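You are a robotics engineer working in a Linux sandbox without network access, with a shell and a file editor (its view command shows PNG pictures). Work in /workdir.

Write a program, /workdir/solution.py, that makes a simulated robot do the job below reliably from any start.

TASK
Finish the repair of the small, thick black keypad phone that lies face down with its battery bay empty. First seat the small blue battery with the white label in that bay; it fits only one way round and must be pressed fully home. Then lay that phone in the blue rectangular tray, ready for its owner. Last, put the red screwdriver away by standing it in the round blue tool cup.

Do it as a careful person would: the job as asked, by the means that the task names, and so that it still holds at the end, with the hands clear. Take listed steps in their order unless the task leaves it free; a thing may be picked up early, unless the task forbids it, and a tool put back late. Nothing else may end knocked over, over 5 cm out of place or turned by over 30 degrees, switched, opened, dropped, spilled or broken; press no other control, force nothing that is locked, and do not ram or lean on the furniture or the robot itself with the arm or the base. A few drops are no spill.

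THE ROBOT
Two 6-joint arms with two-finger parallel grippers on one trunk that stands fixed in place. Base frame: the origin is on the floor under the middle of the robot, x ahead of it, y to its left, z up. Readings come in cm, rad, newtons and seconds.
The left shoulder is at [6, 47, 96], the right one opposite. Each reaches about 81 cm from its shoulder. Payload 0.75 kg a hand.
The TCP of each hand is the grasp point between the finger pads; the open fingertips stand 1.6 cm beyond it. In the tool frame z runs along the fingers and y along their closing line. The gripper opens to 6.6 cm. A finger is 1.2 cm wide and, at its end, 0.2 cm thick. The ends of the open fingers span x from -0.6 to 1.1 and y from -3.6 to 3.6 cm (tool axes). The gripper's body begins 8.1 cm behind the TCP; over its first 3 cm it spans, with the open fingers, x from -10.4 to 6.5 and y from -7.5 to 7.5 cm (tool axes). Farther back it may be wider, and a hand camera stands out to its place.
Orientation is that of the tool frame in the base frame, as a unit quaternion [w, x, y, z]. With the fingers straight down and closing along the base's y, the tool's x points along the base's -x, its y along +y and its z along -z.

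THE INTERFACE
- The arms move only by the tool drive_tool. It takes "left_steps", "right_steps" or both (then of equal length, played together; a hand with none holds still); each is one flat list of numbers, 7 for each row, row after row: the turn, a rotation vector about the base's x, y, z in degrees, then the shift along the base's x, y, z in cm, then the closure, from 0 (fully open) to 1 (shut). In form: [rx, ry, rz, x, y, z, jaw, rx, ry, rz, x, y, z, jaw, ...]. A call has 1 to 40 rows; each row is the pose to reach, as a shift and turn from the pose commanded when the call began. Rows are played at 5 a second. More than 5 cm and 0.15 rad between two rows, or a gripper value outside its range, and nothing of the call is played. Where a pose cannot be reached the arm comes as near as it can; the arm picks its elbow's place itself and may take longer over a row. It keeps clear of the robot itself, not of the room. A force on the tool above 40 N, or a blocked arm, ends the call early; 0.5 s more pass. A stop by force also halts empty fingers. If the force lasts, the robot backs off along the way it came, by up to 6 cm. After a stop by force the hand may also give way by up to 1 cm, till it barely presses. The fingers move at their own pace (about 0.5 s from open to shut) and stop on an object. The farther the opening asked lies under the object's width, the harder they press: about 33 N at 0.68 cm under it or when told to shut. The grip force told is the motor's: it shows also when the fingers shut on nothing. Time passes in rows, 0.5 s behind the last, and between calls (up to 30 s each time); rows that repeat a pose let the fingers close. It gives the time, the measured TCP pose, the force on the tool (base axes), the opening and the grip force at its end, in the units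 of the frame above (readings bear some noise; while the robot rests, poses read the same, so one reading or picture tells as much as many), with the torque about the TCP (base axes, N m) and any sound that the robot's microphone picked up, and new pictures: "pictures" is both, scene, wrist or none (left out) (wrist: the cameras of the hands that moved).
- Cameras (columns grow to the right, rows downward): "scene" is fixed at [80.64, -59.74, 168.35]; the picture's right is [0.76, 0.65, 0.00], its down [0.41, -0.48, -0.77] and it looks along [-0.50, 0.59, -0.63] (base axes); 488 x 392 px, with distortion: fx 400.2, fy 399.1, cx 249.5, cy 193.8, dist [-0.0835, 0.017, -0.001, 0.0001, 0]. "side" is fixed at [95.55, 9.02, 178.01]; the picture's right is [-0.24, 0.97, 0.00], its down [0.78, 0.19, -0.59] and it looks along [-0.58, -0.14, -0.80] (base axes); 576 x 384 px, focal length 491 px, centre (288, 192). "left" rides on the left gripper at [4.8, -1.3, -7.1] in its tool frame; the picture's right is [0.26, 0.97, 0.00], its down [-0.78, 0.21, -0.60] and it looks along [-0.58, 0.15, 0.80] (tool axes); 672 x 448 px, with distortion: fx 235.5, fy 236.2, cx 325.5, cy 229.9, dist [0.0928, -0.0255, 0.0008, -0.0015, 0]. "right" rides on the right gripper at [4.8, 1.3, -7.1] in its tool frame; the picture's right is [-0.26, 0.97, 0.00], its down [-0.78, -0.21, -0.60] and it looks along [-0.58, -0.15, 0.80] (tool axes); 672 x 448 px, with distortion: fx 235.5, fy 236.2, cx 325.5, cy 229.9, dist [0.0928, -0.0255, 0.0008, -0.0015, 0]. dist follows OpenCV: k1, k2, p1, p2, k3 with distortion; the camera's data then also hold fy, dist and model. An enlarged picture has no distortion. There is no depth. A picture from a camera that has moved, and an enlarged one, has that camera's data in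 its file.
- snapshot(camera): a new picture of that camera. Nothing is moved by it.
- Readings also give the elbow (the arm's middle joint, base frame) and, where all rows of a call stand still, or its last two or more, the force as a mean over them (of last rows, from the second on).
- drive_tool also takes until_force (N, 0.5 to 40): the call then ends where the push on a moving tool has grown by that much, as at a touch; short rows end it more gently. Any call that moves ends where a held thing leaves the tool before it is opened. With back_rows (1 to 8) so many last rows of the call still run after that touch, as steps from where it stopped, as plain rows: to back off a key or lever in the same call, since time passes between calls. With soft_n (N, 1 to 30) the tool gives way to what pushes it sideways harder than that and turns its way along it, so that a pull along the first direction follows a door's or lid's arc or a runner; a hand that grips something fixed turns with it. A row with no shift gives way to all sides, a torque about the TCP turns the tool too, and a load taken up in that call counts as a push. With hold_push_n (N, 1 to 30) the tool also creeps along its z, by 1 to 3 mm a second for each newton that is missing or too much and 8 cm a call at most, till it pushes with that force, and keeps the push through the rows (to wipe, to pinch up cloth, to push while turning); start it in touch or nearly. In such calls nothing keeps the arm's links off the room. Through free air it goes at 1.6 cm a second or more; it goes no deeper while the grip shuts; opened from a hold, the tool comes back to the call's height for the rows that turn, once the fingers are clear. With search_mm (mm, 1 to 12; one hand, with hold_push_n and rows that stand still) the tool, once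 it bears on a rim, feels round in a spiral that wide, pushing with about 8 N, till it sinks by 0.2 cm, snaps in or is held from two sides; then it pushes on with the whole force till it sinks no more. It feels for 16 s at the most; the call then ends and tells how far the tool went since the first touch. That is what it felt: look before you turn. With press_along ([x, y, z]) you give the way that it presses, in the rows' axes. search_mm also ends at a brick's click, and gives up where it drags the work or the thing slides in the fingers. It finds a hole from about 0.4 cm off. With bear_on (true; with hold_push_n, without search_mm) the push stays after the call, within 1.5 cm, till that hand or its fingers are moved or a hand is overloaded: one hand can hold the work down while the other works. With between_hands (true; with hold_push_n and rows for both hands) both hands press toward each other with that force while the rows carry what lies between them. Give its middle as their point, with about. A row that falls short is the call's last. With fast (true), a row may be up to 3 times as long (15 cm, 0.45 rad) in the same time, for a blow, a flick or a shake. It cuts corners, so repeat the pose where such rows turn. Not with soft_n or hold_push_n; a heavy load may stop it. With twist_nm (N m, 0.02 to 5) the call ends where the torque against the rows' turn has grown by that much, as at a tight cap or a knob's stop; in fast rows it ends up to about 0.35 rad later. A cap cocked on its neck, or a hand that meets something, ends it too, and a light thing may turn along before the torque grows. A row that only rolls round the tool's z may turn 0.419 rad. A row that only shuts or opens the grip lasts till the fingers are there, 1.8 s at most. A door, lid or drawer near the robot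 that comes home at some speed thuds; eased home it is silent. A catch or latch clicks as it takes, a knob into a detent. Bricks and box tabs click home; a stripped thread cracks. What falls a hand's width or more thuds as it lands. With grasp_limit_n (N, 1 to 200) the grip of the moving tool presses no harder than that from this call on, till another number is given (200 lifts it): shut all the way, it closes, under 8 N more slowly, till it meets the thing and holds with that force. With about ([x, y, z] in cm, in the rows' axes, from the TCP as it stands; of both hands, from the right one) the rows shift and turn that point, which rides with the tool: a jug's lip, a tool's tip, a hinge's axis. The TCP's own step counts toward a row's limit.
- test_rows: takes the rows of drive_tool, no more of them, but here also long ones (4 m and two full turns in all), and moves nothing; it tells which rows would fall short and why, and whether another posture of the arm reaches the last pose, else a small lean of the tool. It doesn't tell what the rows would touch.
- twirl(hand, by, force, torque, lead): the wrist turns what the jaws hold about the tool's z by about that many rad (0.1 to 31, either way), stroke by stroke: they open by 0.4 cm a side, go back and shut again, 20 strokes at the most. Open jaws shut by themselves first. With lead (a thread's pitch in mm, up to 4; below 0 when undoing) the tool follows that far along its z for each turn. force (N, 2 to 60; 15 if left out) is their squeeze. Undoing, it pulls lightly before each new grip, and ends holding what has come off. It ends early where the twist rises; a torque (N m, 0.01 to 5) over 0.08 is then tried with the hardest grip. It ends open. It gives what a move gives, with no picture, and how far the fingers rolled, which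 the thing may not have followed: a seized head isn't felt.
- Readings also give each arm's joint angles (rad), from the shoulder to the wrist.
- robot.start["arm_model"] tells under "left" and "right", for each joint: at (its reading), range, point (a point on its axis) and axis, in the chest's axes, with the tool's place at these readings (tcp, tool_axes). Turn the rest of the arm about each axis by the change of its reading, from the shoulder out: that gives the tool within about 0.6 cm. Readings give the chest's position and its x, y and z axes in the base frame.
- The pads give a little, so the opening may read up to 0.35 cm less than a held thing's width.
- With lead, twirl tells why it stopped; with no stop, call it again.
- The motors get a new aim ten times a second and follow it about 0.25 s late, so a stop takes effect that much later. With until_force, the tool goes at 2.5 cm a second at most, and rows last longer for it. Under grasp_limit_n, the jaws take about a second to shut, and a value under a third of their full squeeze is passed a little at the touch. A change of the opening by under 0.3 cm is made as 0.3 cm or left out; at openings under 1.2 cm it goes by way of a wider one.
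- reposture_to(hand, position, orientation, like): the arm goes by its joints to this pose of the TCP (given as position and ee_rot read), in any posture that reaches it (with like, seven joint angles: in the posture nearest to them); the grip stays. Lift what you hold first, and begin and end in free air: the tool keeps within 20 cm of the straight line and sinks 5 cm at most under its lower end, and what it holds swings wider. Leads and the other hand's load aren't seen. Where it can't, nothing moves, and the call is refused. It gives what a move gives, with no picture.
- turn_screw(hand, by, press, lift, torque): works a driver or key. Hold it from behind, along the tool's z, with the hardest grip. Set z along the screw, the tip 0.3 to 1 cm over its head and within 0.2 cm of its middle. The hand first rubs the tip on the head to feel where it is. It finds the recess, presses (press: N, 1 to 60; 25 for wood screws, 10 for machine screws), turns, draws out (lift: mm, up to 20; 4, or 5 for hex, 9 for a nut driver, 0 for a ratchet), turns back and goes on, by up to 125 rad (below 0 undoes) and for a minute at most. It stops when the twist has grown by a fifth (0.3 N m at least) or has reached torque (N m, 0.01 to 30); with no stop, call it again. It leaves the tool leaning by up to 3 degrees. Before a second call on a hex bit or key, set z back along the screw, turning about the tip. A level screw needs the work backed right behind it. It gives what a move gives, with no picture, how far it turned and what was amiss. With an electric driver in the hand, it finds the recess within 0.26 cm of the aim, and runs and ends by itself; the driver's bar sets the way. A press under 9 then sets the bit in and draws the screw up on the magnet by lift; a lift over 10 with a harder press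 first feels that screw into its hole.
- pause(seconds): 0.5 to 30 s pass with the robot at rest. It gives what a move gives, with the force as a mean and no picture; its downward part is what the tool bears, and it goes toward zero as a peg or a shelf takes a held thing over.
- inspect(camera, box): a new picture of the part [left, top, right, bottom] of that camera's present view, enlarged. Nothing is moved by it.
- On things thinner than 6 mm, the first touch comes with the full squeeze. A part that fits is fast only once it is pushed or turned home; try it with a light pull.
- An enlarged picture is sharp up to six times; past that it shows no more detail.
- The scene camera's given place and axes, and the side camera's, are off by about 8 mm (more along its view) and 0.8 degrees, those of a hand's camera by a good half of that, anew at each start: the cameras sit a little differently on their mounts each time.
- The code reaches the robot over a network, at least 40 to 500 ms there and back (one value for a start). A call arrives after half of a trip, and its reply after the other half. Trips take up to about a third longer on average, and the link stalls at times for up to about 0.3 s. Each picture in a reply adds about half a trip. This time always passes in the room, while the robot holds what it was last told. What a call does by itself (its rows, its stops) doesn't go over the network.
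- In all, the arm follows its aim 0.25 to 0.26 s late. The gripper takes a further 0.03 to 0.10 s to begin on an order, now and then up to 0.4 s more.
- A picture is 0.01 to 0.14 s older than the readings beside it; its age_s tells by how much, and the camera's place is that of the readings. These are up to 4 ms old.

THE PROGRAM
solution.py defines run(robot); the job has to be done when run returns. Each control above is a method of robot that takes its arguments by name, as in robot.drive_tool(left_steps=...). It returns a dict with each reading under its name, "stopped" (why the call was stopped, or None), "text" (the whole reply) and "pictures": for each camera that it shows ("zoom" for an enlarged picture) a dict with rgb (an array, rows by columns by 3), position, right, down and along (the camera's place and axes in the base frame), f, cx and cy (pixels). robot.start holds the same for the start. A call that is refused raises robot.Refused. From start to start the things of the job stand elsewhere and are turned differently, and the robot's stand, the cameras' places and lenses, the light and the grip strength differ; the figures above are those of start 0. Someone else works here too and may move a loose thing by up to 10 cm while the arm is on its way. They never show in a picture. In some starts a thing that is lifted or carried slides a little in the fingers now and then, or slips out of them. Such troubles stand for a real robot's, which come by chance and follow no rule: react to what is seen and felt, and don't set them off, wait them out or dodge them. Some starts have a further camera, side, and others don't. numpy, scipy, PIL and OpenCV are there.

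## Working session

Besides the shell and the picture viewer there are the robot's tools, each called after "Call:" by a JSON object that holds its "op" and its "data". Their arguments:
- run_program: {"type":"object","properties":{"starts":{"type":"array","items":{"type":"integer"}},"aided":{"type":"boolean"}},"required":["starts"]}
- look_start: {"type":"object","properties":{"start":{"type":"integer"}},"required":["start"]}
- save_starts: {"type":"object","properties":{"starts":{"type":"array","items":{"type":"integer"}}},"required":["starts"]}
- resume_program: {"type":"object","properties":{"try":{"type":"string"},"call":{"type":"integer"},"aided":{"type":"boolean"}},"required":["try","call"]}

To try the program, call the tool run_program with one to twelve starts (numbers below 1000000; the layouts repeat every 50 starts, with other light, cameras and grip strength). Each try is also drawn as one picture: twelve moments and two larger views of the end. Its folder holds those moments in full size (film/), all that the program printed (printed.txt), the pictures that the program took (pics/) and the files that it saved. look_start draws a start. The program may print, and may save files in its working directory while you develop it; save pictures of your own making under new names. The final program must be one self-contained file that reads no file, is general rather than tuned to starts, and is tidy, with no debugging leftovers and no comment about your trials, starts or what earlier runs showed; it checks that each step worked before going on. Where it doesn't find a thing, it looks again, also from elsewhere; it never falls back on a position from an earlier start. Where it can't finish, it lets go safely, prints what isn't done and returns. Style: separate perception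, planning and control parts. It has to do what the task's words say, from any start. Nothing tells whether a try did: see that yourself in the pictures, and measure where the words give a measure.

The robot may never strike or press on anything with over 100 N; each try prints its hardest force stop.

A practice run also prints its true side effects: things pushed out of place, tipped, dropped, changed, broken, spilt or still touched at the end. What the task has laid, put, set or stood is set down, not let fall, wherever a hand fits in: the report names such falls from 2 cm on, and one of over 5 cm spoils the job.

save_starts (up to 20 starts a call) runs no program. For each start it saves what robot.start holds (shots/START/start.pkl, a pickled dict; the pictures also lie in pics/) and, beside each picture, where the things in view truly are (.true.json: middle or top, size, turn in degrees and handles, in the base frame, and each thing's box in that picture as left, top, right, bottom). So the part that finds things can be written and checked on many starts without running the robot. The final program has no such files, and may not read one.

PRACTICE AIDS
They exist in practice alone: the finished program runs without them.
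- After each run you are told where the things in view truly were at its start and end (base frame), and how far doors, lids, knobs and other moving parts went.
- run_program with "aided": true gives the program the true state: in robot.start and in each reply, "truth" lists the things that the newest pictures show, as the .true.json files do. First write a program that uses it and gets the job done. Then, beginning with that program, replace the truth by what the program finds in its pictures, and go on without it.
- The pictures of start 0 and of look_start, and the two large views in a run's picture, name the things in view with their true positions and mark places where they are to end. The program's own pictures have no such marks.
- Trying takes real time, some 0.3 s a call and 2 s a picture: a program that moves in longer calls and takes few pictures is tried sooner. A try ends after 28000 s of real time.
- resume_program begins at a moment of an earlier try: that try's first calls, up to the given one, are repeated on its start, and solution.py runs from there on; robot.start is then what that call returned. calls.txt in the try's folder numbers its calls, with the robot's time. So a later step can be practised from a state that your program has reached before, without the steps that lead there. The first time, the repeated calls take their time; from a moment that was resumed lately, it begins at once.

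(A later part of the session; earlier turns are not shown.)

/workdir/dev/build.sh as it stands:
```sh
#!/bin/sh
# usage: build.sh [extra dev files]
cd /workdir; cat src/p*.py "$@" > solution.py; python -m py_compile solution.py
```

```bash
cd /workdir; cat src/p5_job.py
```

```text
# ---------------------------------------------------------------- control: handling things

class Worker:
    """Finds, picks up and sets down things with the two arms."""

    def __init__(self, robot):
        self.arms = [Arm(robot, side) for side in ("left", "right")]
        self.lookout = Lookout(robot, self.arms)
        self.things = self.lookout.things
        self.ground = self.errors_at_grip = None
        self.astray = {}

    def holder(self, shape):
        return next((arm for arm in self.arms if arm.hand.load is shape), None)

    def park(self, arm):
        """Take an empty hand up and aside, out of the cameras' and the other arm's way."""
        target = shift(25, 0.87 * arm.kinematics.shoulder[1], COUNTER_Z + 23) @ turn("y", np.pi)
        if not arm.hand.load and gap(arm.pose, target)[0] > 4:
            arm.travel(target, self.things)

    def engage(self, arm):
        """Make an empty hand ready for work."""
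        for other in self.arms:
            if other is not arm:
                self.park(other)
        arm.set_opening(FULL_OPENING)

    def survey(self, shapes):
        """Calibrate the hands' cameras, find the things, and note the free ground that they mark out."""
        for arm in self.arms:
            self.park(arm)
            for sideways in (0, 6, -6):
                arm.settle(shift(y=sideways) @ arm.pose, 2.0)
                if arm.calibrate():
                    break
        self.find([shape for shape in shapes if shape not in self.things])
        self.ground = Ground(self.things)

    def clear_hands(self):
        for arm in self.arms:
            if arm.hand.load:
                self.put_down(arm)
            self.park(arm)

    def start_afresh(self, shapes):
        """Empty and park the hands, and give up what is believed about the places of these things."""
        self.clear_hands()
        self.astray.update({shape: None for shape in shapes if shape in self.things and not self.lookout.is_masked(shape)})

    def find(self, shapes):
        """Find things anywhere: with the fixed cameras, again with the hands aside, then with the hands' cameras.

        A battery that has gone astray and isn't found is next looked for with its other side up.
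        """
        missing = self.lookout.find(shapes)
        if missing:
            self.clear_hands()
            missing = self.lookout.find(missing)
        for arm, (x, y) in itertools.product(self.arms, ((32, 0.6), (32, 0.2), (42, 0.3), (44, 0.65))):
            if missing:
                self.engage(arm)
                arm.travel(shift(x, y * arm.kinematics.shoulder[1], COUNTER_Z + 20) @ turn("y", np.pi - 0.2), self.things)
                missing = [shape for shape in missing if not self.lookout.look_around(arm, shape, self.lookout.area)]
        for shape in missing:
            if shape in OTHER_SIDE and shape in self.astray:
                self.lookout.put(OTHER_SIDE[shape], self.lookout.take(shape))
                self.astray[OTHER_SIDE[shape]] = self.astray.pop(shape)
        if missing:
            raise Lost("cannot find the " + " and the ".join(shape.name for shape in missing))

    def find_astray(self):
        """Find what has gone astray, first with the hand that lost it. What isn't flat and by itself gets a close look."""
        astray = dict(self.astray)
        self.find([shape for shape, arm in astray.items()
                   if not (arm and self.lookout.look_around(arm, shape, around(self.things[shape], 13)))])
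        self.astray.clear()
        for shape in astray:
            if shape.may_lean and (not lies_flat(shape, self.things[shape]) or neighbours_of(shape, self.things)):
                self.visit(shape)

    def visit(self, shape):
        """Look at a thing from above with whichever hand gets there best."""
        pose = self.things[shape]
        top = shift(*pose[:2, 3], apply(pose, shape.corners)[:, 2].max()) @ turn("z", yaw_of(pose))
        arm, tool = self.reach(top, without(self.things, shape), rises=(1.0, 3.5, 9.0))
        self.examine(arm, shape, inverse(pose) @ tool, 1.0, 1.5)

    def reach(self, pose, things, yaws=range(0, 360, 30), rises=(0.0,)):
        """An arm, made ready, and its tool pose for bringing the fingertips to the first free height over a pose."""
        for rise in rises:
            plan = plan_touch(self.arms, shift(z=rise) @ pose, np.radians(yaws), things)
            if plan:
                self.engage(plan[0])
                return plan
        raise Setback("no hand gets there")

    def examine(self, arm, shape, work, doubt, lowest):
        """Look at a thing from near a tool pose given in its frame; if need be from farther off."""
        for farther in (0, 1, 2):
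            shown = {self.lookout.look_of(thing): self.things[thing] for thing in self.stack(shape)}
            pose = viewpoint(arm, shown, self.things[shape] @ work, self.things, self.ground, doubt + farther, lowest + 2 * farther)
            if pose is not None:
                arm.travel(pose, self.things)
                if self.sight(arm, self.stack(shape), min(2 * doubt + farther, 2.0)):
                    return
        self.start_afresh(self.stack(shape))
        raise Setback(f"the {shape.name} cannot be seen from near")

    def stack(self, shape):
        return [*supports_of(shape, self.things[shape], self.things), shape]

    def sight(self, arm, stack, doubt):
        """Sight a stack of things from the bottom up, then its top's neighbours; tells whether the stack was seen."""
        shape = stack[-1]
        for thing in stack:
            before = self.things[thing]
            if not self.lookout.look(arm, thing, doubt) and (thing is shape or not self.lookout.is_masked(thing)):
                self.watch(thing)
                if not self.lookout.look_around(arm, thing, around(before, 13)):
                    return False
            if has_moved(thing, self.things[thing], before):
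                raise Setback(f"the {thing.name} has moved")
        for thing in neighbours_of(shape, self.things):
            if thing not in stack and doubt > 0.5:
                self.lookout.glance(arm, thing, doubt)
        return True

    def follow(self, arm, shape):
        """Sight a thing anew during close work."""
        if not self.sight(arm, [shape], 0.3):
            raise Setback(f"the {shape.name} is lost from sight")

    def check_grip(self, arm, shallowest=np.inf):
        """Measure how the load lies in the hand. One that isn't recognised there, or is held too high up, is put down."""
        load = arm.hand.load
        seen = self.lookout.measure_grip(arm)
        if not seen:
            arm.rise(1.0)
            seen = self.lookout.measure_grip(arm)
        if not seen or apply(inverse(arm.hand.grip), FINGERTIP)[2] > shallowest:
            self.put_down(arm)
            self.astray[load] = arm
            raise Setback(f"the {load.name} has shifted in the fingers")

    def watch(self, *shapes):
        for shape in shapes:
            if self.lookout.was_moved(shape):
                raise Setback(f"the {shape.name} has moved")

    def plan(self, shape, destination, arms=None, former=None):
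        plan = plan_transfer(arms or self.arms, shape, destination, self.things, former)
        if plan is None:
            raise Setback(f"no grip brings the {shape.name} there")
        return plan

    def pick_up(self, shape, destination):
        """Grip a thing in a way that also reaches the destination, and lift it; gives the arm.

        Until then the hold counts as failed.
        """
        handling, plan = HANDLING[shape], self.plan(shape, destination)
        arm, over = plan.arm, np.ptp(shape.corners[:, 2]) + 0.4
        self.engage(arm)
        self.examine(arm, shape, plan.hold, 2.0, over + 2.5)
        self.watch(CUP, TRAY)
        hold = self.plan(shape, destination, [arm], plan).hold
        arm.failed_holds.append((shape, hold))
        arm.set_opening(max(handling.opening, 4.5))
        self.examine(arm, shape, hold, 0.4, over)
        arm.set_opening(handling.opening)
        arm.settle(self.things[shape] @ shift(z=over) @ hold, 0.25)
        arm.settle(self.things[shape] @ hold)
        if shape is not SCREWDRIVER:
            self.follow(arm, shape)
            arm.settle(self.things[shape] @ hold, 0.13)
        arm.set_opening(0.0)
        self.lookout.touch(shape)
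        if not -0.55 < arm.hand.opening - handling.width < 0.1:
            self.astray[shape] = arm
            raise Setback(f"the grip missed the {shape.name}")
        self.errors_at_grip = arm.lean, arm.offset
        arm.hand.load, arm.hand.grip = shape, inverse(arm.pose) @ self.lookout.take(shape)
        arm.rise(2.0)
        self.check_grip(arm, handling.shallowest)
        arm.failed_holds.pop()
        return arm

    def let_go(self, arm, spare):
        """Open the fingers by so much, and note where the load is."""
        load, pose = arm.hand.load, arm.pose @ arm.hand.grip
        arm.hand.load = None
        arm.set_opening(HANDLING[load].width + spare)
        self.lookout.put(load, pose)

    def put_on_counter(self, arm, spot):
        shape = arm.hand.load
        arm.lean, arm.offset = self.errors_at_grip
        arm.travel(shift(z=2.5) @ spot @ inverse(arm.hand.grip), self.things)
        self.lookout.measure_grip(arm)
        arm.settle(shift(z=0.8) @ spot @ inverse(arm.hand.grip), 0.4)
        arm.touch_down(shift(z=0.2) @ spot @ inverse(arm.hand.grip), 0.25)
        self.let_go(arm, 1.4)
        self.lookout.put(shape, laid_flat(shape, self.things[shape]))
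        arm.rise(3.0)

    def put_down(self, arm):
        """Lay a hand's load on the nearest free spot; if there is none, gently on whatever is under it."""
        spot = nearest_spot(arm, self.things, self.ground)
        if spot is not None:
            self.put_on_counter(arm, spot)
            return
        for _ in range(1 + int(height_of(arm.pose, arm.hand) / 3)):
            arm.press(2)
        self.astray[arm.hand.load] = arm
        self.let_go(arm, 1.4)
        arm.rise(3.0)

    def drag(self, shape):
        """Draw a thing away from its neighbours with the shut fingers' tips on its top."""
        spot = dragging_spot(shape, self.things[shape])
        arm, tool = self.reach(spot, without(self.things, shape), rises=(0.0, 0.4))
        self.examine(arm, shape, inverse(self.things[shape]) @ tool, 0.8, 2.5)
        tool = shift(*(dragging_spot(shape, self.things[shape]) - spot)[:3, 3]) @ tool
        way = plan_drag(arm, tool, shape, self.things, self.ground)
        arm.set_opening(0.0)
        arm.settle(shift(z=2.5) @ tool, 0.4)
        arm.settle(shift(z=0.5) @ tool, 0.25)
        arm.press(3, way)
        self.lookout.put(shape, laid_flat(shape, shift(*way) @ self.lookout.take(shape)))
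        self.astray[shape] = arm
        arm.rise(5.0)
        arm.set_opening(FULL_OPENING)
        self.find_astray()

    def free(self, shape):
        for _ in range(2):
            if is_stuck(shape, self.things):
                self.drag(shape)

    def move_within_reach(self, shape):
        """Bring a thing to a better spot first, if what is to be done with it is hard or impossible where it lies."""
        direct = onward_cost(self.arms, shape, self.things)
        if direct > 4.5:
            spot, cost = plan_detour(self.arms, shape, self.things, self.ground)
            if cost + 1.0 < direct:
                self.put_on_counter(self.pick_up(shape, on_counter(spot)), spot)
            elif np.isinf(direct) and shape is not PHONE:
                self.drag(shape)

    def drop_useless_grip(self, shape):
        arm = self.holder(shape)
        if arm and plan_transfer([arm], shape, DESTINATIONS[shape], self.things) is None:
            self.put_down(arm)

    def take(self, shape):
        """The arm that holds a thing so that it reaches its destination; the thing is picked up or gripped anew if need be."""
        self.drop_useless_grip(shape)
        if self.holder(shape):
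            return self.holder(shape)
        self.free(shape)
        self.move_within_reach(shape)
        return self.pick_up(shape, DESTINATIONS[shape])

    def recover(self):
        """After a setback: note what has slipped out of a hand, and take the hands off the things."""
        for arm in self.arms:
            load = arm.hand.load
            if load and arm.hand.opening < 0.5 * HANDLING[load].width:
                self.lookout.put(load, laid_flat(load, arm.pose @ arm.hand.grip))
                arm.hand.load, self.astray[load] = None, arm
            if not arm.hand.load and arm.jaw == 1.0 and arm.hand.opening > 0.5:
                arm.set_opening(min(arm.hand.opening + 1.0, FULL_OPENING))
            for _ in range(4):
                if height_of(arm.pose, arm.hand) < 2.0 or clearance(arm.pose, Hand(FULL_OPENING), self.things) < 0.3:
                    arm.rise(2.5)
            if arm in self.astray.values():
                arm.set_opening(FULL_OPENING)


# ---------------------------------------------------------------- the job

class Repair:
    """The three steps. Each starts from whatever state it finds and returns only once its result has been seen."""

    def __init__(self, robot):
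        self.worker = Worker(robot)
        self.lookout, self.things = self.worker.lookout, self.worker.things

    def survey(self):
        self.worker.survey((BATTERY, PHONE, TRAY, CUP, SCREWDRIVER))

    def seat_battery(self):
        worker = self.worker
        if worker.holder(PHONE) or worker.holder(BATTERY_BACK):
            worker.clear_hands()
        worker.find_astray()
        if BATTERY_BACK in self.things:
            self.turn_battery_over()
        worker.drop_useless_grip(BATTERY)
        if worker.holder(BATTERY):
            self.lay_in_bay(worker.holder(BATTERY))
        elif not over_bay(against_seat(self.things)):
            worker.free(BATTERY)
            if BATTERY not in riders_of(PHONE, self.things):
                worker.move_within_reach(PHONE)
            self.lay_in_bay(worker.take(BATTERY))
        elif not in_bay(against_seat(self.things)):
            if is_stuck(BATTERY, self.things):
                self.slide_into_bay()
            else:
                self.lay_in_bay(worker.take(BATTERY))
        self.press_home()
        LOADED_PHONE.note_battery(against_seat(self.things))
        self.lookout.take(BATTERY)
        self.lookout.put(LOADED_PHONE, self.lookout.take(PHONE))

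    def turn_battery_over(self):
        """Stand a battery that has fallen on its label on end, and let it tip onto its back."""
        worker = self.worker
        worker.free(BATTERY_BACK)
        destination = tipping_onto(*free_spots(BATTERY_BACK, self.things, worker.ground))
        pose = better_end(worker.arms, destination, self.things)
        if pose is None:
            worker.drag(BATTERY_BACK)
            raise Setback("no grip turns the battery over")
        self.things[BATTERY_BACK] = pose
        arm = worker.pick_up(BATTERY_BACK, destination)
        tool = worker.plan(BATTERY_BACK, destination).goal @ inverse(arm.hand.grip)
        arm.travel(shift(z=destination.rise) @ tool, self.things)
        arm.touch_down(tool, 0.4)
        worker.let_go(arm, 2.5)
        self.lookout.put(BATTERY, laid_flat(BATTERY, self.lookout.take(BATTERY_BACK)))
        worker.astray[BATTERY] = None
        arm.rise(5.0)
        worker.park(arm)
        worker.find_astray()

    def lay_in_bay(self, arm):
        worker = self.worker

        def above(rise):
            """The tool's pose with the battery over its seat and the fingertips so far over the rim."""
            tool = self.things[PHONE] @ PHONE.seat @ inverse(arm.hand.grip)
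            return shift(z=PHONE.rim + rise - height_of(tool, Hand(arm.hand.opening))) @ tool

        worker.examine(arm, PHONE, PHONE.seat @ inverse(arm.hand.grip), 1.0, 2.2)
        worker.plan(BATTERY, IN_BAY)
        worker.check_grip(arm)
        worker.examine(arm, PHONE, PHONE.seat @ inverse(arm.hand.grip), 0.3, 1.5)
        arm.settle(above(0.7), 0.2)
        for rise in (0.5, 0.12, 0.12, 0.12):
            arm.settle(above(rise))
            worker.check_grip(arm)
            worker.follow(arm, PHONE)
            distance, angle = gap(arm.pose, above(0.12))
            if distance + 3 * angle < 0.13:
                break
        if apart(arm.pose, above(0.12)) > 0.2:
            raise Setback("the battery cannot be brought over the bay")
        worker.let_go(arm, 1.2)
        self.lookout.put(BATTERY, self.things[PHONE] @ PHONE.seat)
        arm.rise(2.0)

    def slide_into_bay(self):
        """Cage a battery that hangs on the bay's side between the fingertips, and slide it in.

        The phone may give way, so the fingers go on past the middle, over the battery once it has dropped.
        """
        worker = self.worker
        x, y = against_seat(self.things)[:2, 3]
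        middle = self.things[PHONE] @ PHONE.seat @ shift(0, y, PHONE.rim + 0.27 - PHONE.seat[2, 3])
        arm, tool = worker.reach(middle, without(self.things, PHONE, BATTERY), yaws=(90, -90))
        hold = inverse(self.things[PHONE]) @ tool
        worker.examine(arm, BATTERY, inverse(self.things[BATTERY]) @ tool, 0.5, 1.5)
        for rise in (1.2, 0):
            arm.settle(self.things[PHONE] @ shift(x, 0, rise) @ hold, 0.15)
        arm.set_opening(HANDLING[BATTERY].width + 0.2)
        arm.settle(self.things[PHONE] @ shift(np.clip(-3 * x, -1, 1)) @ hold, 0.3)
        arm.set_opening(HANDLING[BATTERY].opening)
        self.lookout.put(BATTERY, self.things[PHONE] @ PHONE.seat @ shift(y=y))
        arm.rise(2.0)

    def press_home(self):
        """Press the battery's middle with the fingertips, harder each time, until it is seen to be home."""
        worker = self.worker
        top = self.things[PHONE] @ PHONE.seat @ shift(z=BATTERY.top + 0.1)
        arm, tool = worker.reach(top, without(self.things, PHONE, BATTERY))
        hold = inverse(self.things[PHONE]) @ tool

        def measure():
            arm.set_opening(FULL_OPENING)
            worker.examine(arm, BATTERY, inverse(self.things[BATTERY]) @ self.things[PHONE] @ hold, 0.6, 2.0)
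            if not in_bay(against_seat(self.things)):
                raise Setback("the battery lies askew")
            return against_seat(self.things)

        before = measure()
        self.lookout.touch(PHONE)
        for force in (8, 16, 24, 30):
            arm.set_opening(1.0)
            arm.settle(shift(z=0.4) @ self.things[PHONE] @ hold, 0.2)
            arm.press(force)
            arm.rise(2.0)
            if is_home(measure(), before, any(arm.snap_heard for arm in worker.arms)):
                return
        raise Setback("the battery does not go home")

    def lay_phone(self):
        worker = self.worker
        worker.find_astray()
        if not worker.holder(LOADED_PHONE) and hangs_in_tray(self.things):
            worker.drag(LOADED_PHONE)
        if worker.holder(LOADED_PHONE) or not in_tray(self.things):
            self.lower_into_tray(worker.take(LOADED_PHONE))
        worker.visit(LOADED_PHONE)
        if not in_tray(self.things):
            raise Setback("the phone does not lie in the tray")

    def lower_into_tray(self, arm):
        worker = self.worker
        for doubt, lowest in ((0.8, IN_TRAY.rise + 0.3), (0.3, IN_TRAY.rise)):
            goal = worker.plan(LOADED_PHONE, IN_TRAY).goal
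            worker.examine(arm, TRAY, goal @ inverse(arm.hand.grip), doubt, lowest)
            worker.check_grip(arm)
        tool = self.things[TRAY] @ goal @ inverse(arm.hand.grip)
        arm.settle(shift(z=IN_TRAY.rise - 0.3) @ tool, 0.2)
        arm.settle(shift(z=2.0) @ tool, 0.3)
        arm.touch_down(shift(z=0.1) @ tool, 0.2)
        worker.let_go(arm, 0.5)
        arm.rise(IN_TRAY.rise + 0.5)

    def stand_screwdriver(self):
        worker = self.worker
        beside_cup = SCREWDRIVER in worker.astray and apart(self.things[SCREWDRIVER], self.things[CUP]) < 9
        if not (beside_cup and self.seen_in_cup()):
            worker.find_astray()
            self.lower_into_cup(worker.take(SCREWDRIVER))
            if not self.seen_in_cup():
                raise Setback("the screwdriver is not in the cup")

    def aim_at_cup(self, arm):
        """Bring the held screwdriver over the cup; gives the tool's pose with it standing inside.

        Unless two fixed cameras show both, the hand's camera also looks at the cup from beside it.
        """
        worker = self.worker

        def inside():
            return self.things[CUP] @ goal @ inverse(arm.hand.grip)

        for attempt in range(5):
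            goal = worker.plan(SCREWDRIVER, IN_CUP).goal
            arm.travel(shift(z=IN_CUP.rise) @ inside(), self.things)
            worker.watch(CUP)
            worker.check_grip(arm)
            if self.lookout.measure_over_cup(arm) < 2 and attempt == 0:
                for doubt in (2.5, 1.8):
                    worker.examine(arm, CUP, dipped(goal @ inverse(arm.hand.grip)), doubt, 2.0)
            elif apart(arm.pose, inside()) < 1.2 and gap(arm.pose, inside())[1] < 0.12 + 0.02 * attempt:
                return inside()
        raise Setback("the screwdriver cannot be brought over the cup")

    def lower_into_cup(self, arm):
        worker, tool = self.worker, self.aim_at_cup(arm)
        arm.settle(shift(z=IN_CUP.rise) @ tool, 0.5)
        for rise in (6.0, 2.5):
            arm.slide(shift(z=rise) @ tool, 2.5)
            if (arm.pose - tool)[2, 3] > rise + 1.2:
                arm.rise(IN_CUP.rise - rise)
                raise Setback("the screwdriver meets the cup's rim")
        arm.touch_down(tool, 0.35)
        worker.let_go(arm, 1.8)
        worker.astray[SCREWDRIVER] = arm
        arm.rise(1.5)
        arm.slide(shift(z=1.0) @ arm.pose @ shift(z=-8))

    def seen_in_cup(self):
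        self.worker.clear_hands()
        camera, cup = self.lookout.watch(CUP)
        return bool(camera) and red_in_cup(camera.view(apply(cup, CUP.corners), 1.0), cup) > 0.6


def persist(robot, worker, step, shapes, attempts):
    """Run a step, and again after each setback; gives the last setback if it never succeeds.

    When a setback repeats itself, the step's things are looked for afresh.
    """
    setbacks = []
    while len(setbacks) < attempts:
        try:
            if setbacks:
                worker.recover()
            if len(setbacks) > 1 and str(setbacks[-1]) == str(setbacks[-2]):
                worker.start_afresh(shapes)
            step()
            return None
        except (Setback, robot.Refused) as setback:
            print("setback:", setback)
            setbacks.append(setback)
            if sum(isinstance(earlier, Lost) for earlier in setbacks) > 3:
                break
    return setbacks[-1]


def run(robot):
    repair = Repair(robot)
    steps = [("finding the things", repair.survey, ()),
             ("seating the battery", repair.seat_battery, (PHONE, BATTERY, BATTERY_BACK)),
             ("laying the phone in the tray", repair.lay_phone, (TRAY, LOADED_PHONE)),
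             ("standing the screwdriver in the cup", repair.stand_screwdriver, (CUP, SCREWDRIVER))]
    for index, (name, step, shapes) in enumerate(steps):
        trouble = persist(robot, repair.worker, step, shapes, 14)
        if trouble:
            print("Not done:", ", ".join(name for name, _, _ in steps[index:]) + ";", trouble)
            break
    else:
        print("Done: the battery is home, the phone lies in the tray and the screwdriver stands in the cup.")
    if persist(robot, repair.worker, repair.worker.clear_hands, (), 3):
        print("Not done: taking the hands clear.")
```

```bash
cd /workdir; cat src/p4_control.py; cat dev/t_lean.py; cat dev/tail.py; cat dev/rim.py
```

```text
# ---------------------------------------------------------------- control: the arms

class Setback(Exception):
    """Something went wrong that a fresh attempt may put right."""


class Lost(Setback):
    """A thing was not found anywhere."""


class Arm:
    """One arm with its gripper and camera.

    The readings are off by a lean and an offset that change slowly with the posture. They are
    measured against things that lie flat, and `pose` and all targets are free of them.
    """
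    play = np.array([2.5, 19, 5, 1, 2, 2]) * 1e-3
    sag = np.array([0, 26, 0, 0, 0, 0]) * 1e-3
    least_bend = 0.5

    def __init__(self, robot, side):
        self.robot, self.side = robot, side
        self.kinematics = Kinematics(robot.start, side)
        self.lean, self.offset, self.mount = np.eye(3), np.zeros(3), np.eye(4)
        self.hand, self.jaw, self.snap_heard, self.failed_holds = Hand(), 0.0, False, []
        self.note(robot.start)
        self.first_picture, self.first_reading = robot.start["pictures"][side], self.reading

    def note(self, reply):
        w, x, y, z = reply[self.side + "_ee_rot"]
        self.reading = pose_of(Rotation.from_quat([x, y, z, w]).as_matrix(), reply[self.side + "_position"])
        self.hand.opening = float(reply[self.side + "_opening"])
        self.bears_on = reply[self.side + "_wrist_force"][2] > 15

    @property
    def pose(self):
        return pose_of(self.lean @ self.reading[:3, :3], self.reading[:3, 3] + self.offset)

    def as_read(self, pose):
        return pose_of(self.lean.T @ pose[:3, :3], pose[:3, 3] - self.offset)

    def strain(self, poses, slack=1.0):
        return self.kinematics.strain(poses, slack)

    def levelled(self, seen, yaw=None):
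        """The turn about the tool that makes a pose level, and gives it this yaw if given; and the pose so turned."""
        rotation = rotation_by(unit(np.cross(seen[:3, 2], (0, 0, 1))) * tilt_of(seen))
        if yaw is not None:
            rotation = rotation_by((0, 0, yaw - yaw_of(rotation @ seen[:3, :3]))) @ rotation
        tool = self.pose[:3, 3]
        return rotation, pose_of(rotation @ seen[:3, :3], tool + rotation @ (seen[:3, 3] - tool))

    def drive(self, readings, **options):
        """Play a row for each of these poses, given as they would be read."""
        base, reply = self.reading, None
        for first in range(0, len(readings), 40):
            chunk = readings[first:first + 40]
            rows = [[*np.degrees(rotation_vector(pose @ inverse(base))), *(pose - base)[:3, 3], self.jaw] for pose in chunk]
            reply = self.robot.drive_tool(**{self.side + "_steps": np.ravel(rows).tolist()}, **options)
            self.note(reply)
            self.snap_heard |= any(sound in reply["text"].partition("heard:")[2] for sound in ("snap", "click"))
            base = chunk[-1]
            if reply["stopped"]:
                break
        return reply

    def rows(self, corners, stride):
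        """Poses that lead through the corners, each joint pushed through its play and let off at the end, less the arm's sag."""
        start = joints = self.kinematics.joints(self.reading)
        points = []
        for corner in corners:
            target = self.kinematics.joints(self.as_read(corner), self.least_bend)
            change = target - joints
            span = max(np.abs(change[:3]) @ (60, 60, 45) + np.abs(change[3:5]).sum() * 20, np.abs(change[5]) * 28)
            if span < 0.02:
                continue
            push = np.clip(change / 0.002, -1, 1) * self.play
            points += [point + push for point in [joints, *between(joints, target, int(span / stride) + 1), target]]
            joints = target
        poses = [self.reading]
        for point in points + [joints]:
            pose = self.kinematics.forward(point - self.sag * (np.sin(point) - np.sin(start)))
            distance, angle = gap(poses[-1], pose)
            count = int(max(distance / 4.8, angle / 0.145)) + 1
            poses += [blend(poses[-1], pose, (step + 1) / count) for step in range(count)]
        return poses[1:]

    def move(self, *corners, stride=4.0):
        reply = self.drive(self.rows(corners, stride))
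        if self.hand.load and self.hand.opening < 0.5 * HANDLING[self.hand.load].width:
            raise Setback(f"the {self.hand.load.name} slipped out of the fingers")
        if reply["stopped"]:
            raise Setback(f"the {self.side} arm was stopped: {reply['stopped']}")

    def slide(self, target, stride=1.5):
        """Move along a straight line."""
        count = int(gap(self.pose, target)[0] / 5) + 1
        self.move(*(blend(self.pose, target, (step + 1) / count) for step in range(count)), stride=stride)

    def settle(self, target, tolerance=0.1, goes=4):
        """Move straight to a near target, and correct until the reading is within the tolerance or the hand bears on something."""
        for _ in range(goes):
            distance, angle = gap(self.pose, target)
            if distance + 4 * angle < tolerance or self.bears_on and target[2, 3] < self.pose[2, 3]:
                break
            self.slide(target)

    def touch_down(self, target, tolerance):
        """Lower the load to where it rests. It may touch early, and then every correction only adds to the push."""
        self.settle(target, tolerance, goes=2)

    def rise(self, height):
        """Move straight up. After a press that takes several goes, since the soft joints unwind first."""
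        target = shift(z=height) @ self.pose
        for _ in range(6):
            self.slide(target)
            if target[2, 3] - self.pose[2, 3] < 0.3 + 0.2 * height:
                break

    def travel(self, target, things):
        corners = route(self.kinematics, self.pose, target, self.hand, things)
        if corners is None:
            raise Setback(f"the {self.side} hand has no clear way")
        self.move(*corners, stride=3.0 if self.hand.load else 4.0)

    def set_opening(self, opening):
        self.jaw = float(np.clip(1 - opening / FULL_OPENING, 0, 1))
        self.drive([self.reading] * 2)

    def press(self, force, way=np.zeros(3)):
        """Press straight down for some seconds, then go along a level way while pressing on."""
        stroke = between(self.reading, shift(*way) @ self.reading, int(np.linalg.norm(way) / 0.4) + 1)
        self.drive([self.reading] * 14 + stroke, hold_push_n=force, press_along=[0, 0, -1])

    def eye(self):
        """The hand's camera in the tool frame, with the fingers and the load marked as hidden."""
        view = View(self.first_picture, self.mount @ inverse(self.first_reading))
        for hull in self.hand.hulls():
            view.hide(hull)
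        return view

    def calibrate(self):
        """Find how the camera sits on its mount, from the open fingers before two backgrounds."""
        first = View(self.first_picture, inverse(self.first_reading))
        sighting = find_fingers([first, View(zoom(self.robot, self.side, first, FINGERS.corners, 1.0), inverse(self.reading))])
        self.mount = inverse(sighting.pose)
        return sighting.support > 0.5

    def view(self, points=None, margin=0.0):
        """A new picture with the fingers marked as hidden, enlarged around some points if these are given."""
        if points is None:
            picture = self.robot.snapshot(camera=self.side)["pictures"][self.side]
        else:
            picture = zoom(self.robot, self.side, self.eye(), apply(inverse(self.pose), points), margin)
        view = View(picture, self.pose @ self.mount @ inverse(self.reading))
        for hull in finger_hulls(self.hand.opening):
            view.hide(apply(self.pose, hull))
        return view


def zoom(robot, camera, view, points, margin):
    """An enlarged picture of what a camera's view shows of some points and a margin around them."""
    pixels, pad = view.project(points), margin * view.scale(points)
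    low = np.clip(pixels.min(0) - pad, 0, view.size - 60)
    high = np.clip(pixels.max(0) + pad, low + 60, view.size)
    return robot.inspect(camera=camera, box=[int(value) for value in (*low, *high)])["pictures"]["zoom"]


# ---------------------------------------------------------------- control: looking

class FixedCamera:
    """A camera in the room. It remembers where it saw things that no hand has touched since.

    Its offset is measured against the first sighting of such a thing by a hand's camera.
    """

    def __init__(self, robot, name, arms):
        self.robot, self.name, self.arms = robot, name, arms
        self.eye = np.array(robot.start["pictures"][name]["position"])
        self.seen, self.offset = {}, None

    def view(self, points=None, margin=0.0):
        """A new picture with the hands marked as hidden, enlarged around some points if these are given."""
        if points is None:
            view = View(self.robot.snapshot(camera=self.name)["pictures"][self.name])
        else:
            view = View(zoom(self.robot, self.name, View(self.robot.start["pictures"][self.name]), points, margin))
        for arm in self.arms:
            for hull in arm.hand.hulls() + HAND_PARTS:
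                view.hide(apply(arm.pose, hull), 0.6)
        return view

    def view_of(self, area):
        return self.view(box(area[:2], area[2:], (COUNTER_Z, COUNTER_Z + 4)))

    def grounded(self, shape, pose):
        """A sighting slid along its ray to the counter, since the ray is known better than the distance."""
        return slid_to(COUNTER_Z + shape.rest_height, pose, self.eye)

    def hanging_over(self, cup, held, pivot):
        """Where a held screwdriver is seen to be against a cup that is taken to stand at this pose, or None."""
        view = self.view(np.vstack([apply(held, SCREWDRIVER.corners), apply(cup, CUP.corners)]), 4.0)
        sighting = recognise(CUP, view, cup, 2.0)
        if sighting:
            view.pose = shift(*(cup - self.grounded(CUP, sighting.pose))[:3, 3]) @ view.pose
            sighting = recognise_hanging(view, held, pivot)
        return sighting.pose if sighting else None

    def corrected(self, pose):
        return pose if self.offset is None else shift(*self.offset) @ pose


class Lookout:
    """Keeps the poses of the things that no hand holds, as the cameras show them."""
    area = (22, 72, -44, 48)
    tiles = ((24, 64, -38, 2), (24, 64, -16, 24), (24, 64, 6, 46))

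    def __init__(self, robot, arms):
        self.cameras = [FixedCamera(robot, name, arms) for name in ("side", "scene") if name in robot.start["pictures"]]
        self.things = {}

    def put(self, shape, pose):
        """Note a thing's pose. What lies on the thing goes along."""
        if shape in self.things:
            pose = like(shape, pose, self.things[shape])
            for rider in riders_of(shape, self.things):
                self.things[rider] = pose @ inverse(self.things[shape]) @ self.things[rider]
        self.things[shape] = pose

    def touch(self, shape):
        """Note that a thing may have been shifted or turned."""
        for camera in self.cameras:
            camera.seen.pop(shape, None)

    def take(self, shape):
        """Strike a thing off; gives its pose."""
        self.touch(shape)
        return self.things.pop(shape)

    def witness(self, shape, pose):
        """The fixed camera that saw a thing at about this pose, or None."""
        return next((camera for camera in self.cameras
                     if shape in camera.seen and not has_moved(shape, pose, camera.corrected(camera.seen[shape]), 4.5)), None)

    def rests(self, shape, pose):
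        """Whether a thing seen at this pose lies on the bare counter."""
        if not shape.may_lean or self.witness(shape, pose) and lies_flat(shape, self.things[shape]) and tilt_of(pose) < 0.2:
            return True
        level = abs(pose[2, 3] - COUNTER_Z - shape.rest_height) < 2.3 and tilt_of(pose) < 0.13
        return level and not supports_of(shape, pose, self.things)

    def put_as_seen(self, shape, pose):
        self.put(shape, laid_flat(shape, pose) if self.rests(shape, pose) else pose)

    def look_of(self, shape):
        return PHONE_BACK if shape is PHONE and riders_of(PHONE, self.things) else shape

    def is_masked(self, shape):
        """Whether a thing may not be recognised for what lies on it."""
        return shape is PHONE and any(covers_plate(rider, self.things) for rider in riders_of(PHONE, self.things))

    def spot(self, shape, view, area, enlarged):
        """Search a view for a thing; gives the likely pose that an enlarged picture bears out best, or None.

        A battery's plain back is too like other things to be looked for far from where the battery was.
        """
        def confirmed(candidates):
            for candidate in candidates:
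                if candidate.support > 0.6 * shape.least_support:
                    close = enlarged(apply(candidate.pose, shape.corners), 2.5)
                    sighting = recognise(self.look_of(shape), close, candidate.pose, 2.0)
                    if sighting and in_plain_view(shape, close, sighting):
                        yield sighting

        if shape is BATTERY_BACK:
            area = around(self.things[shape], 15)
        for lift in (0.0, 1.4, 3.0) if shape.may_lean and shape in self.things else (0.0,):
            sighting = best_of(confirmed(search(self.look_of(shape), view, area, lift)[:2]))
            if sighting:
                return sighting.pose
        return None

    def locate(self, camera, shape, view, area):
        """Search a fixed camera's view for a thing; gives its pose, or None."""
        pose = self.spot(shape, view, area, camera.view)
        if pose is None or supports_of(shape, camera.corrected(pose), self.things):
            return pose
        return camera.grounded(shape, pose)

    def note(self, camera, shape, pose):
        """Note a fixed camera's sighting."""
        self.touch(shape)
        self.put_as_seen(shape, camera.corrected(pose))
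        camera.seen[shape] = pose

    def find(self, shapes):
        """Search the fixed cameras' pictures: where the things last were, whole, and in parts. Gives those not found."""
        missing = list(shapes)
        last = [around(self.things[shape], 14) for shape in shapes if shape in self.things]
        for area, camera in itertools.product((*last, self.area, *self.tiles), self.cameras):
            view = missing and (camera.view() if area is self.area else camera.view_of(area))
            for shape in list(missing):
                pose = self.locate(camera, shape, view, area)
                if pose is not None:
                    self.note(camera, shape, pose)
                    missing.remove(shape)
        return missing

    def watch(self, shape):
        """Look for a thing with the fixed cameras around where it was; gives the camera that sees it, and its pose there."""
        area = around(self.things[shape], 13)
        for camera in sorted(self.cameras, key=lambda camera: shape not in camera.seen):
            pose = self.locate(camera, shape, camera.view_of(area), area)
            if pose is not None:
                return camera, pose
        return None, None

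    def was_moved(self, shape):
        """Whether a fixed camera shows a thing at another place than before; that place is noted."""
        camera, pose = self.watch(shape)
        moved = camera and (has_moved(shape, pose, camera.seen[shape], 1.5) if shape in camera.seen
                            else has_moved(shape, camera.corrected(pose), self.things[shape], 4.5))
        if moved:
            self.note(camera, shape, pose)
        return bool(moved)

    def sighting(self, arm, shape, doubt):
        """A hand camera's sighting of a thing, or None. The hand's lean makes the doubt grow with the distance."""
        guess = self.things[shape]
        doubt *= max(np.linalg.norm((arm.pose @ arm.eye().pose - guess)[:3, 3]) / 13, 1)
        return recognise(self.look_of(shape), self.covered(arm.view(apply(guess, shape.corners), doubt + 0.4), arm, shape), guess, doubt)

    def look(self, arm, shape, doubt):
        """Sight a thing with a hand's camera where it is expected; tells whether it was seen."""
        sighting = self.sighting(arm, shape, doubt)
        if sighting:
            self.accept(arm, shape, sighting.pose)
        return sighting is not None

    def glance(self, arm, shape, doubt):
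        """Sight a thing on the side, if enough of it shows, and learn nothing else from it."""
        sighting = self.sighting(arm, shape, doubt)
        if sighting and sighting.seen > 0.45:
            self.put_as_seen(shape, sighting.pose)

    def look_around(self, arm, shape, area):
        """Search all of a hand camera's picture for a thing; tells whether it was seen."""
        def view(*part):
            return self.covered(arm.view(*part), arm, None)

        pose = self.spot(shape, view(), area, view)
        if pose is not None:
            self.accept(arm, shape, pose)
        return pose is not None

    def covered(self, view, arm, shape):
        """The view with what the hand's load covers marked as hidden, and what lies on the thing."""
        if arm.hand.load:
            view.hide(apply(arm.pose @ arm.hand.grip, arm.hand.load.corners))
        for rider in riders_of(shape, self.things):
            view.hide(apply(self.things[rider], rider.corners))
        return view

    def measure_grip(self, arm):
        """Measure how the load lies in the hand; tells whether it was seen."""
        load, expected = arm.hand.load, arm.pose @ arm.hand.grip
        sighting = recognise_held(load, arm.view(apply(expected, load.corners), 1.5), expected, arm.hand.pivot())
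        if sighting:
            arm.hand.grip = inverse(arm.pose) @ sighting.pose
        return sighting is not None

    def measure_over_cup(self, arm):
        """Measure with the fixed cameras how the held screwdriver hangs over the cup; tells how many saw both.

        Its turn is taken as a swing in the grip and a lean of the arm, its level shift as an error in the cup's place.
        """
        cup, held, pivot = self.things[CUP], arm.pose @ arm.hand.grip, arm.hand.pivot()
        sightings = [(camera.eye, camera.hanging_over(cup, held, pivot)) for camera in self.cameras]
        sightings = [(eye, seen) for eye, seen in sightings if seen is not None]
        (x, y, z), swing, roll = triangulate(held, pivot, sightings)
        arm.hand.grip = nudged(arm.hand.grip, np.array([0, 0, 0, swing, 0, 0]), pivot)
        arm.lean, arm.offset = rotation_by(roll * held[:3, 2]) @ arm.lean, arm.offset + (0, 0, z)
        self.put(CUP, shift(-x, -y) @ cup)
        return len(sightings)

    def accept(self, arm, shape, seen):
        """Note a hand camera's sighting, and learn from it the errors of the arm and of the fixed camera."""
        camera = self.witness(shape, seen)
        if self.rests(shape, seen):
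            rotation, level = arm.levelled(seen, yaw_of(like(shape, camera.seen[shape], seen)) if camera else None)
            seen = laid_flat(shape, level)
            arm.lean, arm.offset = rotation @ arm.lean, arm.offset + (seen - level)[:3, 3]
        self.put(shape, seen)
        if camera and camera.offset is None:
            camera.offset = (seen - camera.seen[shape])[:3, 3] * (1, 1, 0)
            for other in without(camera.seen, shape):
                self.things[other] = camera.corrected(self.things[other])
from lib import *
import re
tot=ok=0; T=0
for d in sorted(glob.glob('../runs/059*'))+sorted(glob.glob('../runs/06*')):
    L=open(d+'/log.txt').read()
    if 'injected' not in L: continue
    part=L.split('injected')[1]; part=re.split('DRAG|GRIP 5',part)[0]
    for n,doubt in re.findall(r'(v\d+_Loaded\w*) doubt ([\d.]+)',part):
        v,it=loadv('%s/%s.pkl'%(d,n)); t=v.truth.get('keypad phone'); t0=time.time()
        s=recognise(LOADED_PHONE,v,it[1][1],float(doubt)); T+=time.time()-t0; tot+=1
        good=s is not None and abs(np.degrees(tilt_of(s.pose))-t.get('tilt',0))<6
        ok+=good
        if not good or len(sys.argv)>1: print(d[-3:],n,'fixed' if v.eye[2]>140 else 'hand',None if s is None else ('%.2f %.2f tilt %.0f/%s'%(s.support,s.seen,np.degrees(tilt_of(s.pose)),t.get('tilt')),apply(s.pose,(0,0,.7))-t['centre']))
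print(ok,tot,T)


import pickle, time, sys, traceback
np.set_printoptions(suppress=True,precision=2,linewidth=170)
LOG=open('log.txt','w'); CLK=[0.0,0]; TRUTH={}
def log(*a): print('%3d %6.1f'%(CLK[1],CLK[0]),*a,file=LOG,flush=True)
NAMES={'battery':'blue battery','phone':'keypad phone','phone with its battery':'keypad phone','tray':'blue parts tray','cup':'blue tool cup','screwdriver':'red screwdriver'}
def P6(p): return np.r_[p[:3,3],np.degrees(rotation_vector(p))]
def terr(shape,p):
    t=TRUTH.get(NAMES[shape.name])
    if not t: return ''
    return 'TRUE err (%.1f %.1f %.1f) foot %.1f'%(p[0,3]-t['centre'][0],p[1,3]-t['centre'][1],(np.degrees(yaw_of(p))-t['yaw']+180)%360-180,t['foot_top_z'][0])
COUNT=[0]
def keep(view,items,tag):
    COUNT[0]+=1; n='v%03d_%s'%(COUNT[0],tag)
    pickle.dump((cv2.imencode('.png',np.uint8(view.rgb))[1],{k:(v if k!='hidden' else cv2.imencode('.png',v)[1]) for k,v in view.__dict__.items() if k not in('rgb','_images')},[(type(s).__name__,p) for s,p in items],dict(TRUTH)),open(n+'.pkl','wb'))
    return n
class Spy:
    def __init__(s,robot): s.robot=robot; s.start=robot.start; s.Refused=robot.Refused; TRUTH.update({t['name']:t for t in robot.start.get('truth',[])})
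    def __getattr__(s,n):
        def f(**kw):
            CLK[1]+=1
            r=getattr(s.robot,n)(**kw); CLK[0]=r.get('clock',CLK[0])
            TRUTH.update({t['name']:t for t in r.get('truth',[])})
            if r.get('stopped'): log('STOPPED',r['stopped'])
            if 'heard:' in r['text']: log('HEARD',r['text'].partition('heard:')[2].split('\n')[0])
            for side in ('left','right'):
                f=r.get(side+'_wrist_force')
                if f is not None and side+'_steps' in kw and abs(f[2])>11: log('FORCE',side,f)
            return r
        return f
def wrap(owner,name,after):
    f=globals()[name] if owner is None else getattr(owner,name)
    def g(*a,**k):
        r=f(*a,**k); after(r,*a,**k); return r
    if owner is None: globals()[name]=g
    else: setattr(owner,name,g)
def _rec(r,shape,view,guess,doubt):
    n=keep(view,[(shape,r.pose if r else guess),(shape,guess)],type(shape).__name__[:6]+('' if r else '_FAIL'))
    log(n,'doubt',doubt,*(('sup %.2f seen %.2f'%(r.support,r.seen),'delta',P6(inverse(guess)@r.pose),terr(shape,r.pose)) if r else ()))
wrap(None,'recognise',_rec)
def _held(r,shape,view,guess,pivot):
    n=keep(view,[(shape,r.pose if r else guess),(shape,guess)],'held'+('' if r else '_FAIL'))
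    log(n,*(('sup %.2f seen %.2f'%(r.support,r.seen),'delta',P6(inverse(guess)@r.pose)) if r else ()))
wrap(None,'recognise_held',_held)
def _hang(r,view,guess,pivot):
    n=keep(view,[(SCREWDRIVER,r.pose if r else guess),(SCREWDRIVER,guess)],'hang'+('' if r else '_FAIL'))
    log(n,*(('sup %.2f'%r.support,'delta',P6(inverse(guess)@r.pose)) if r else ()))
wrap(None,'recognise_hanging',_hang)
wrap(None,'find_fingers',lambda r,v:log('fingers %.2f'%r.support,P6(r.pose)))
wrap(None,'red_in_cup',lambda r,v,c:log(keep(v,[(CUP,c)],'red'),'red',r))
wrap(None,'viewpoint',lambda r,arm,shown,work,*a:log('  viewpoint',[s.name[:7] for s in shown],None if r is None else (r-work)[:3,3]))
wrap(None,'plan_detour',lambda r,*a:log('detour',None if r[0] is None else P6(r[0]),r[1]))
wrap(Lookout,'accept',lambda r,l,arm,*a:log('  lean',arm.side,np.degrees(Rotation.from_matrix(arm.lean).as_rotvec()),'dz %.2f'%arm.offset[2]))
wrap(Arm,'settle',lambda r,arm,t,*a,**k:log('  settle',(arm.pose-t)[:3,3],'%.1f'%np.degrees(gap(arm.pose,t)[1]),'h %.2f'%height_of(arm.pose,arm.hand)))
wrap(Arm,'travel',lambda r,arm,t,*a:log('  travel',arm.side,t[:3,3],'err',(arm.pose-t)[:3,3],'%.1f'%np.degrees(gap(arm.pose,t)[1]),'q',arm.kinematics.joints(arm.reading)))
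wrap(Arm,'set_opening',lambda r,arm,o:log('  GRIP',arm.hand.opening) if o==0 else None)
wrap(Arm,'press',lambda r,arm,f,*a:log('PRESS',f,arm.snap_heard,'h %.2f'%height_of(arm.pose,arm.hand)))
wrap(Arm,'slide',lambda r,arm,t,*a:log('    slide',(arm.pose-t)[:3,3],'%.1f'%np.degrees(gap(arm.pose,t)[1])))
wrap(None,'in_bay',lambda r,o:log('BAY',r,P6(o)))
wrap(None,'in_tray',lambda r,t:log('TRAY',r,P6(inverse(t[TRAY])@t[LOADED_PHONE])))
wrap(Lookout,'was_moved',lambda r,l,s:log('  watch',[s.name] if r else []))
wrap(None,'plan_drag',lambda r,arm,tool,shape,things,g:log('DRAG',shape.name,r,P6(things[shape]),'tilt %.0f'%np.degrees(tilt_of(things[shape]))))
wrap(Worker,'let_go',lambda r,*a:log('LET GO'))
wrap(Worker,'plan',lambda r,w,shape,*a:log('PLAN',shape.name,r.arm.side,'cost %.1f'%r.cost,'y %.1f tilt %.0f roll %.0f'%(apply(r.hold,FINGERTIP)[1],-np.degrees(np.arcsin(r.hold[2,0])),np.degrees(np.arcsin(r.hold[2,1]))),'cam %+d'%np.sign(r.hold[1,0]),'goal tilt %.0f'%np.degrees(np.arccos(-(r.goal@r.hold)[2,2]))))
_print=print
def print(*a,**k):
    if not k:
        log('>>>',*a)
        if a[0]!='setback:': _print(*a)
    else: _print(*a,**k)
_run=run
def run(robot):
    try: _run(Spy(robot))
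    except Exception: log(traceback.format_exc()); raise

_low=Repair.lower_into_tray
_R=[0]
def _low2(s,arm):
    if _R[0]: return _low(s,arm)
    w=s.worker
    goal=w.plan(LOADED_PHONE,IN_TRAY).goal
    w.examine(arm,TRAY,goal@inverse(arm.hand.grip),0.8,4.6)
    w.check_grip(arm)
    rng=np.random.default_rng(int(abs(s.things[TRAY][0,3])*1000))
    while True:
        dx,dy=rng.uniform(-4.8,4.8),rng.uniform(-6,6)
        if (abs(dx)>2.3 or abs(dy)>0.9) and apply(s.things[TRAY],(dx,dy,0))[0]>32: break
    d=shift(dx,dy,4.4)@turn('z',rng.normal()*0.15)
    log('>>> OFFSET',P6(d))
    arm.travel(s.things[TRAY]@d@goal@inverse(arm.hand.grip),s.things)
    _R[0]=1
    load=arm.hand.load; arm.hand.load=None
    arm.set_opening(FULL_OPENING); arm.rise(0.6); arm.set_opening(0); arm.hand.load=load
    raise Setback('injected')
Repair.lower_into_tray=_low2
Repair.stand_screwdriver=lambda s:None
```

```bash
cd /workdir; cp -r src dev/bak/src_060; dev/build.sh dev/tail.py dev/rim.py; tail -3 solution.py
```

```text
    raise Setback('injected')
Repair.lower_into_tray=_low2
Repair.stand_screwdriver=lambda s:None
```

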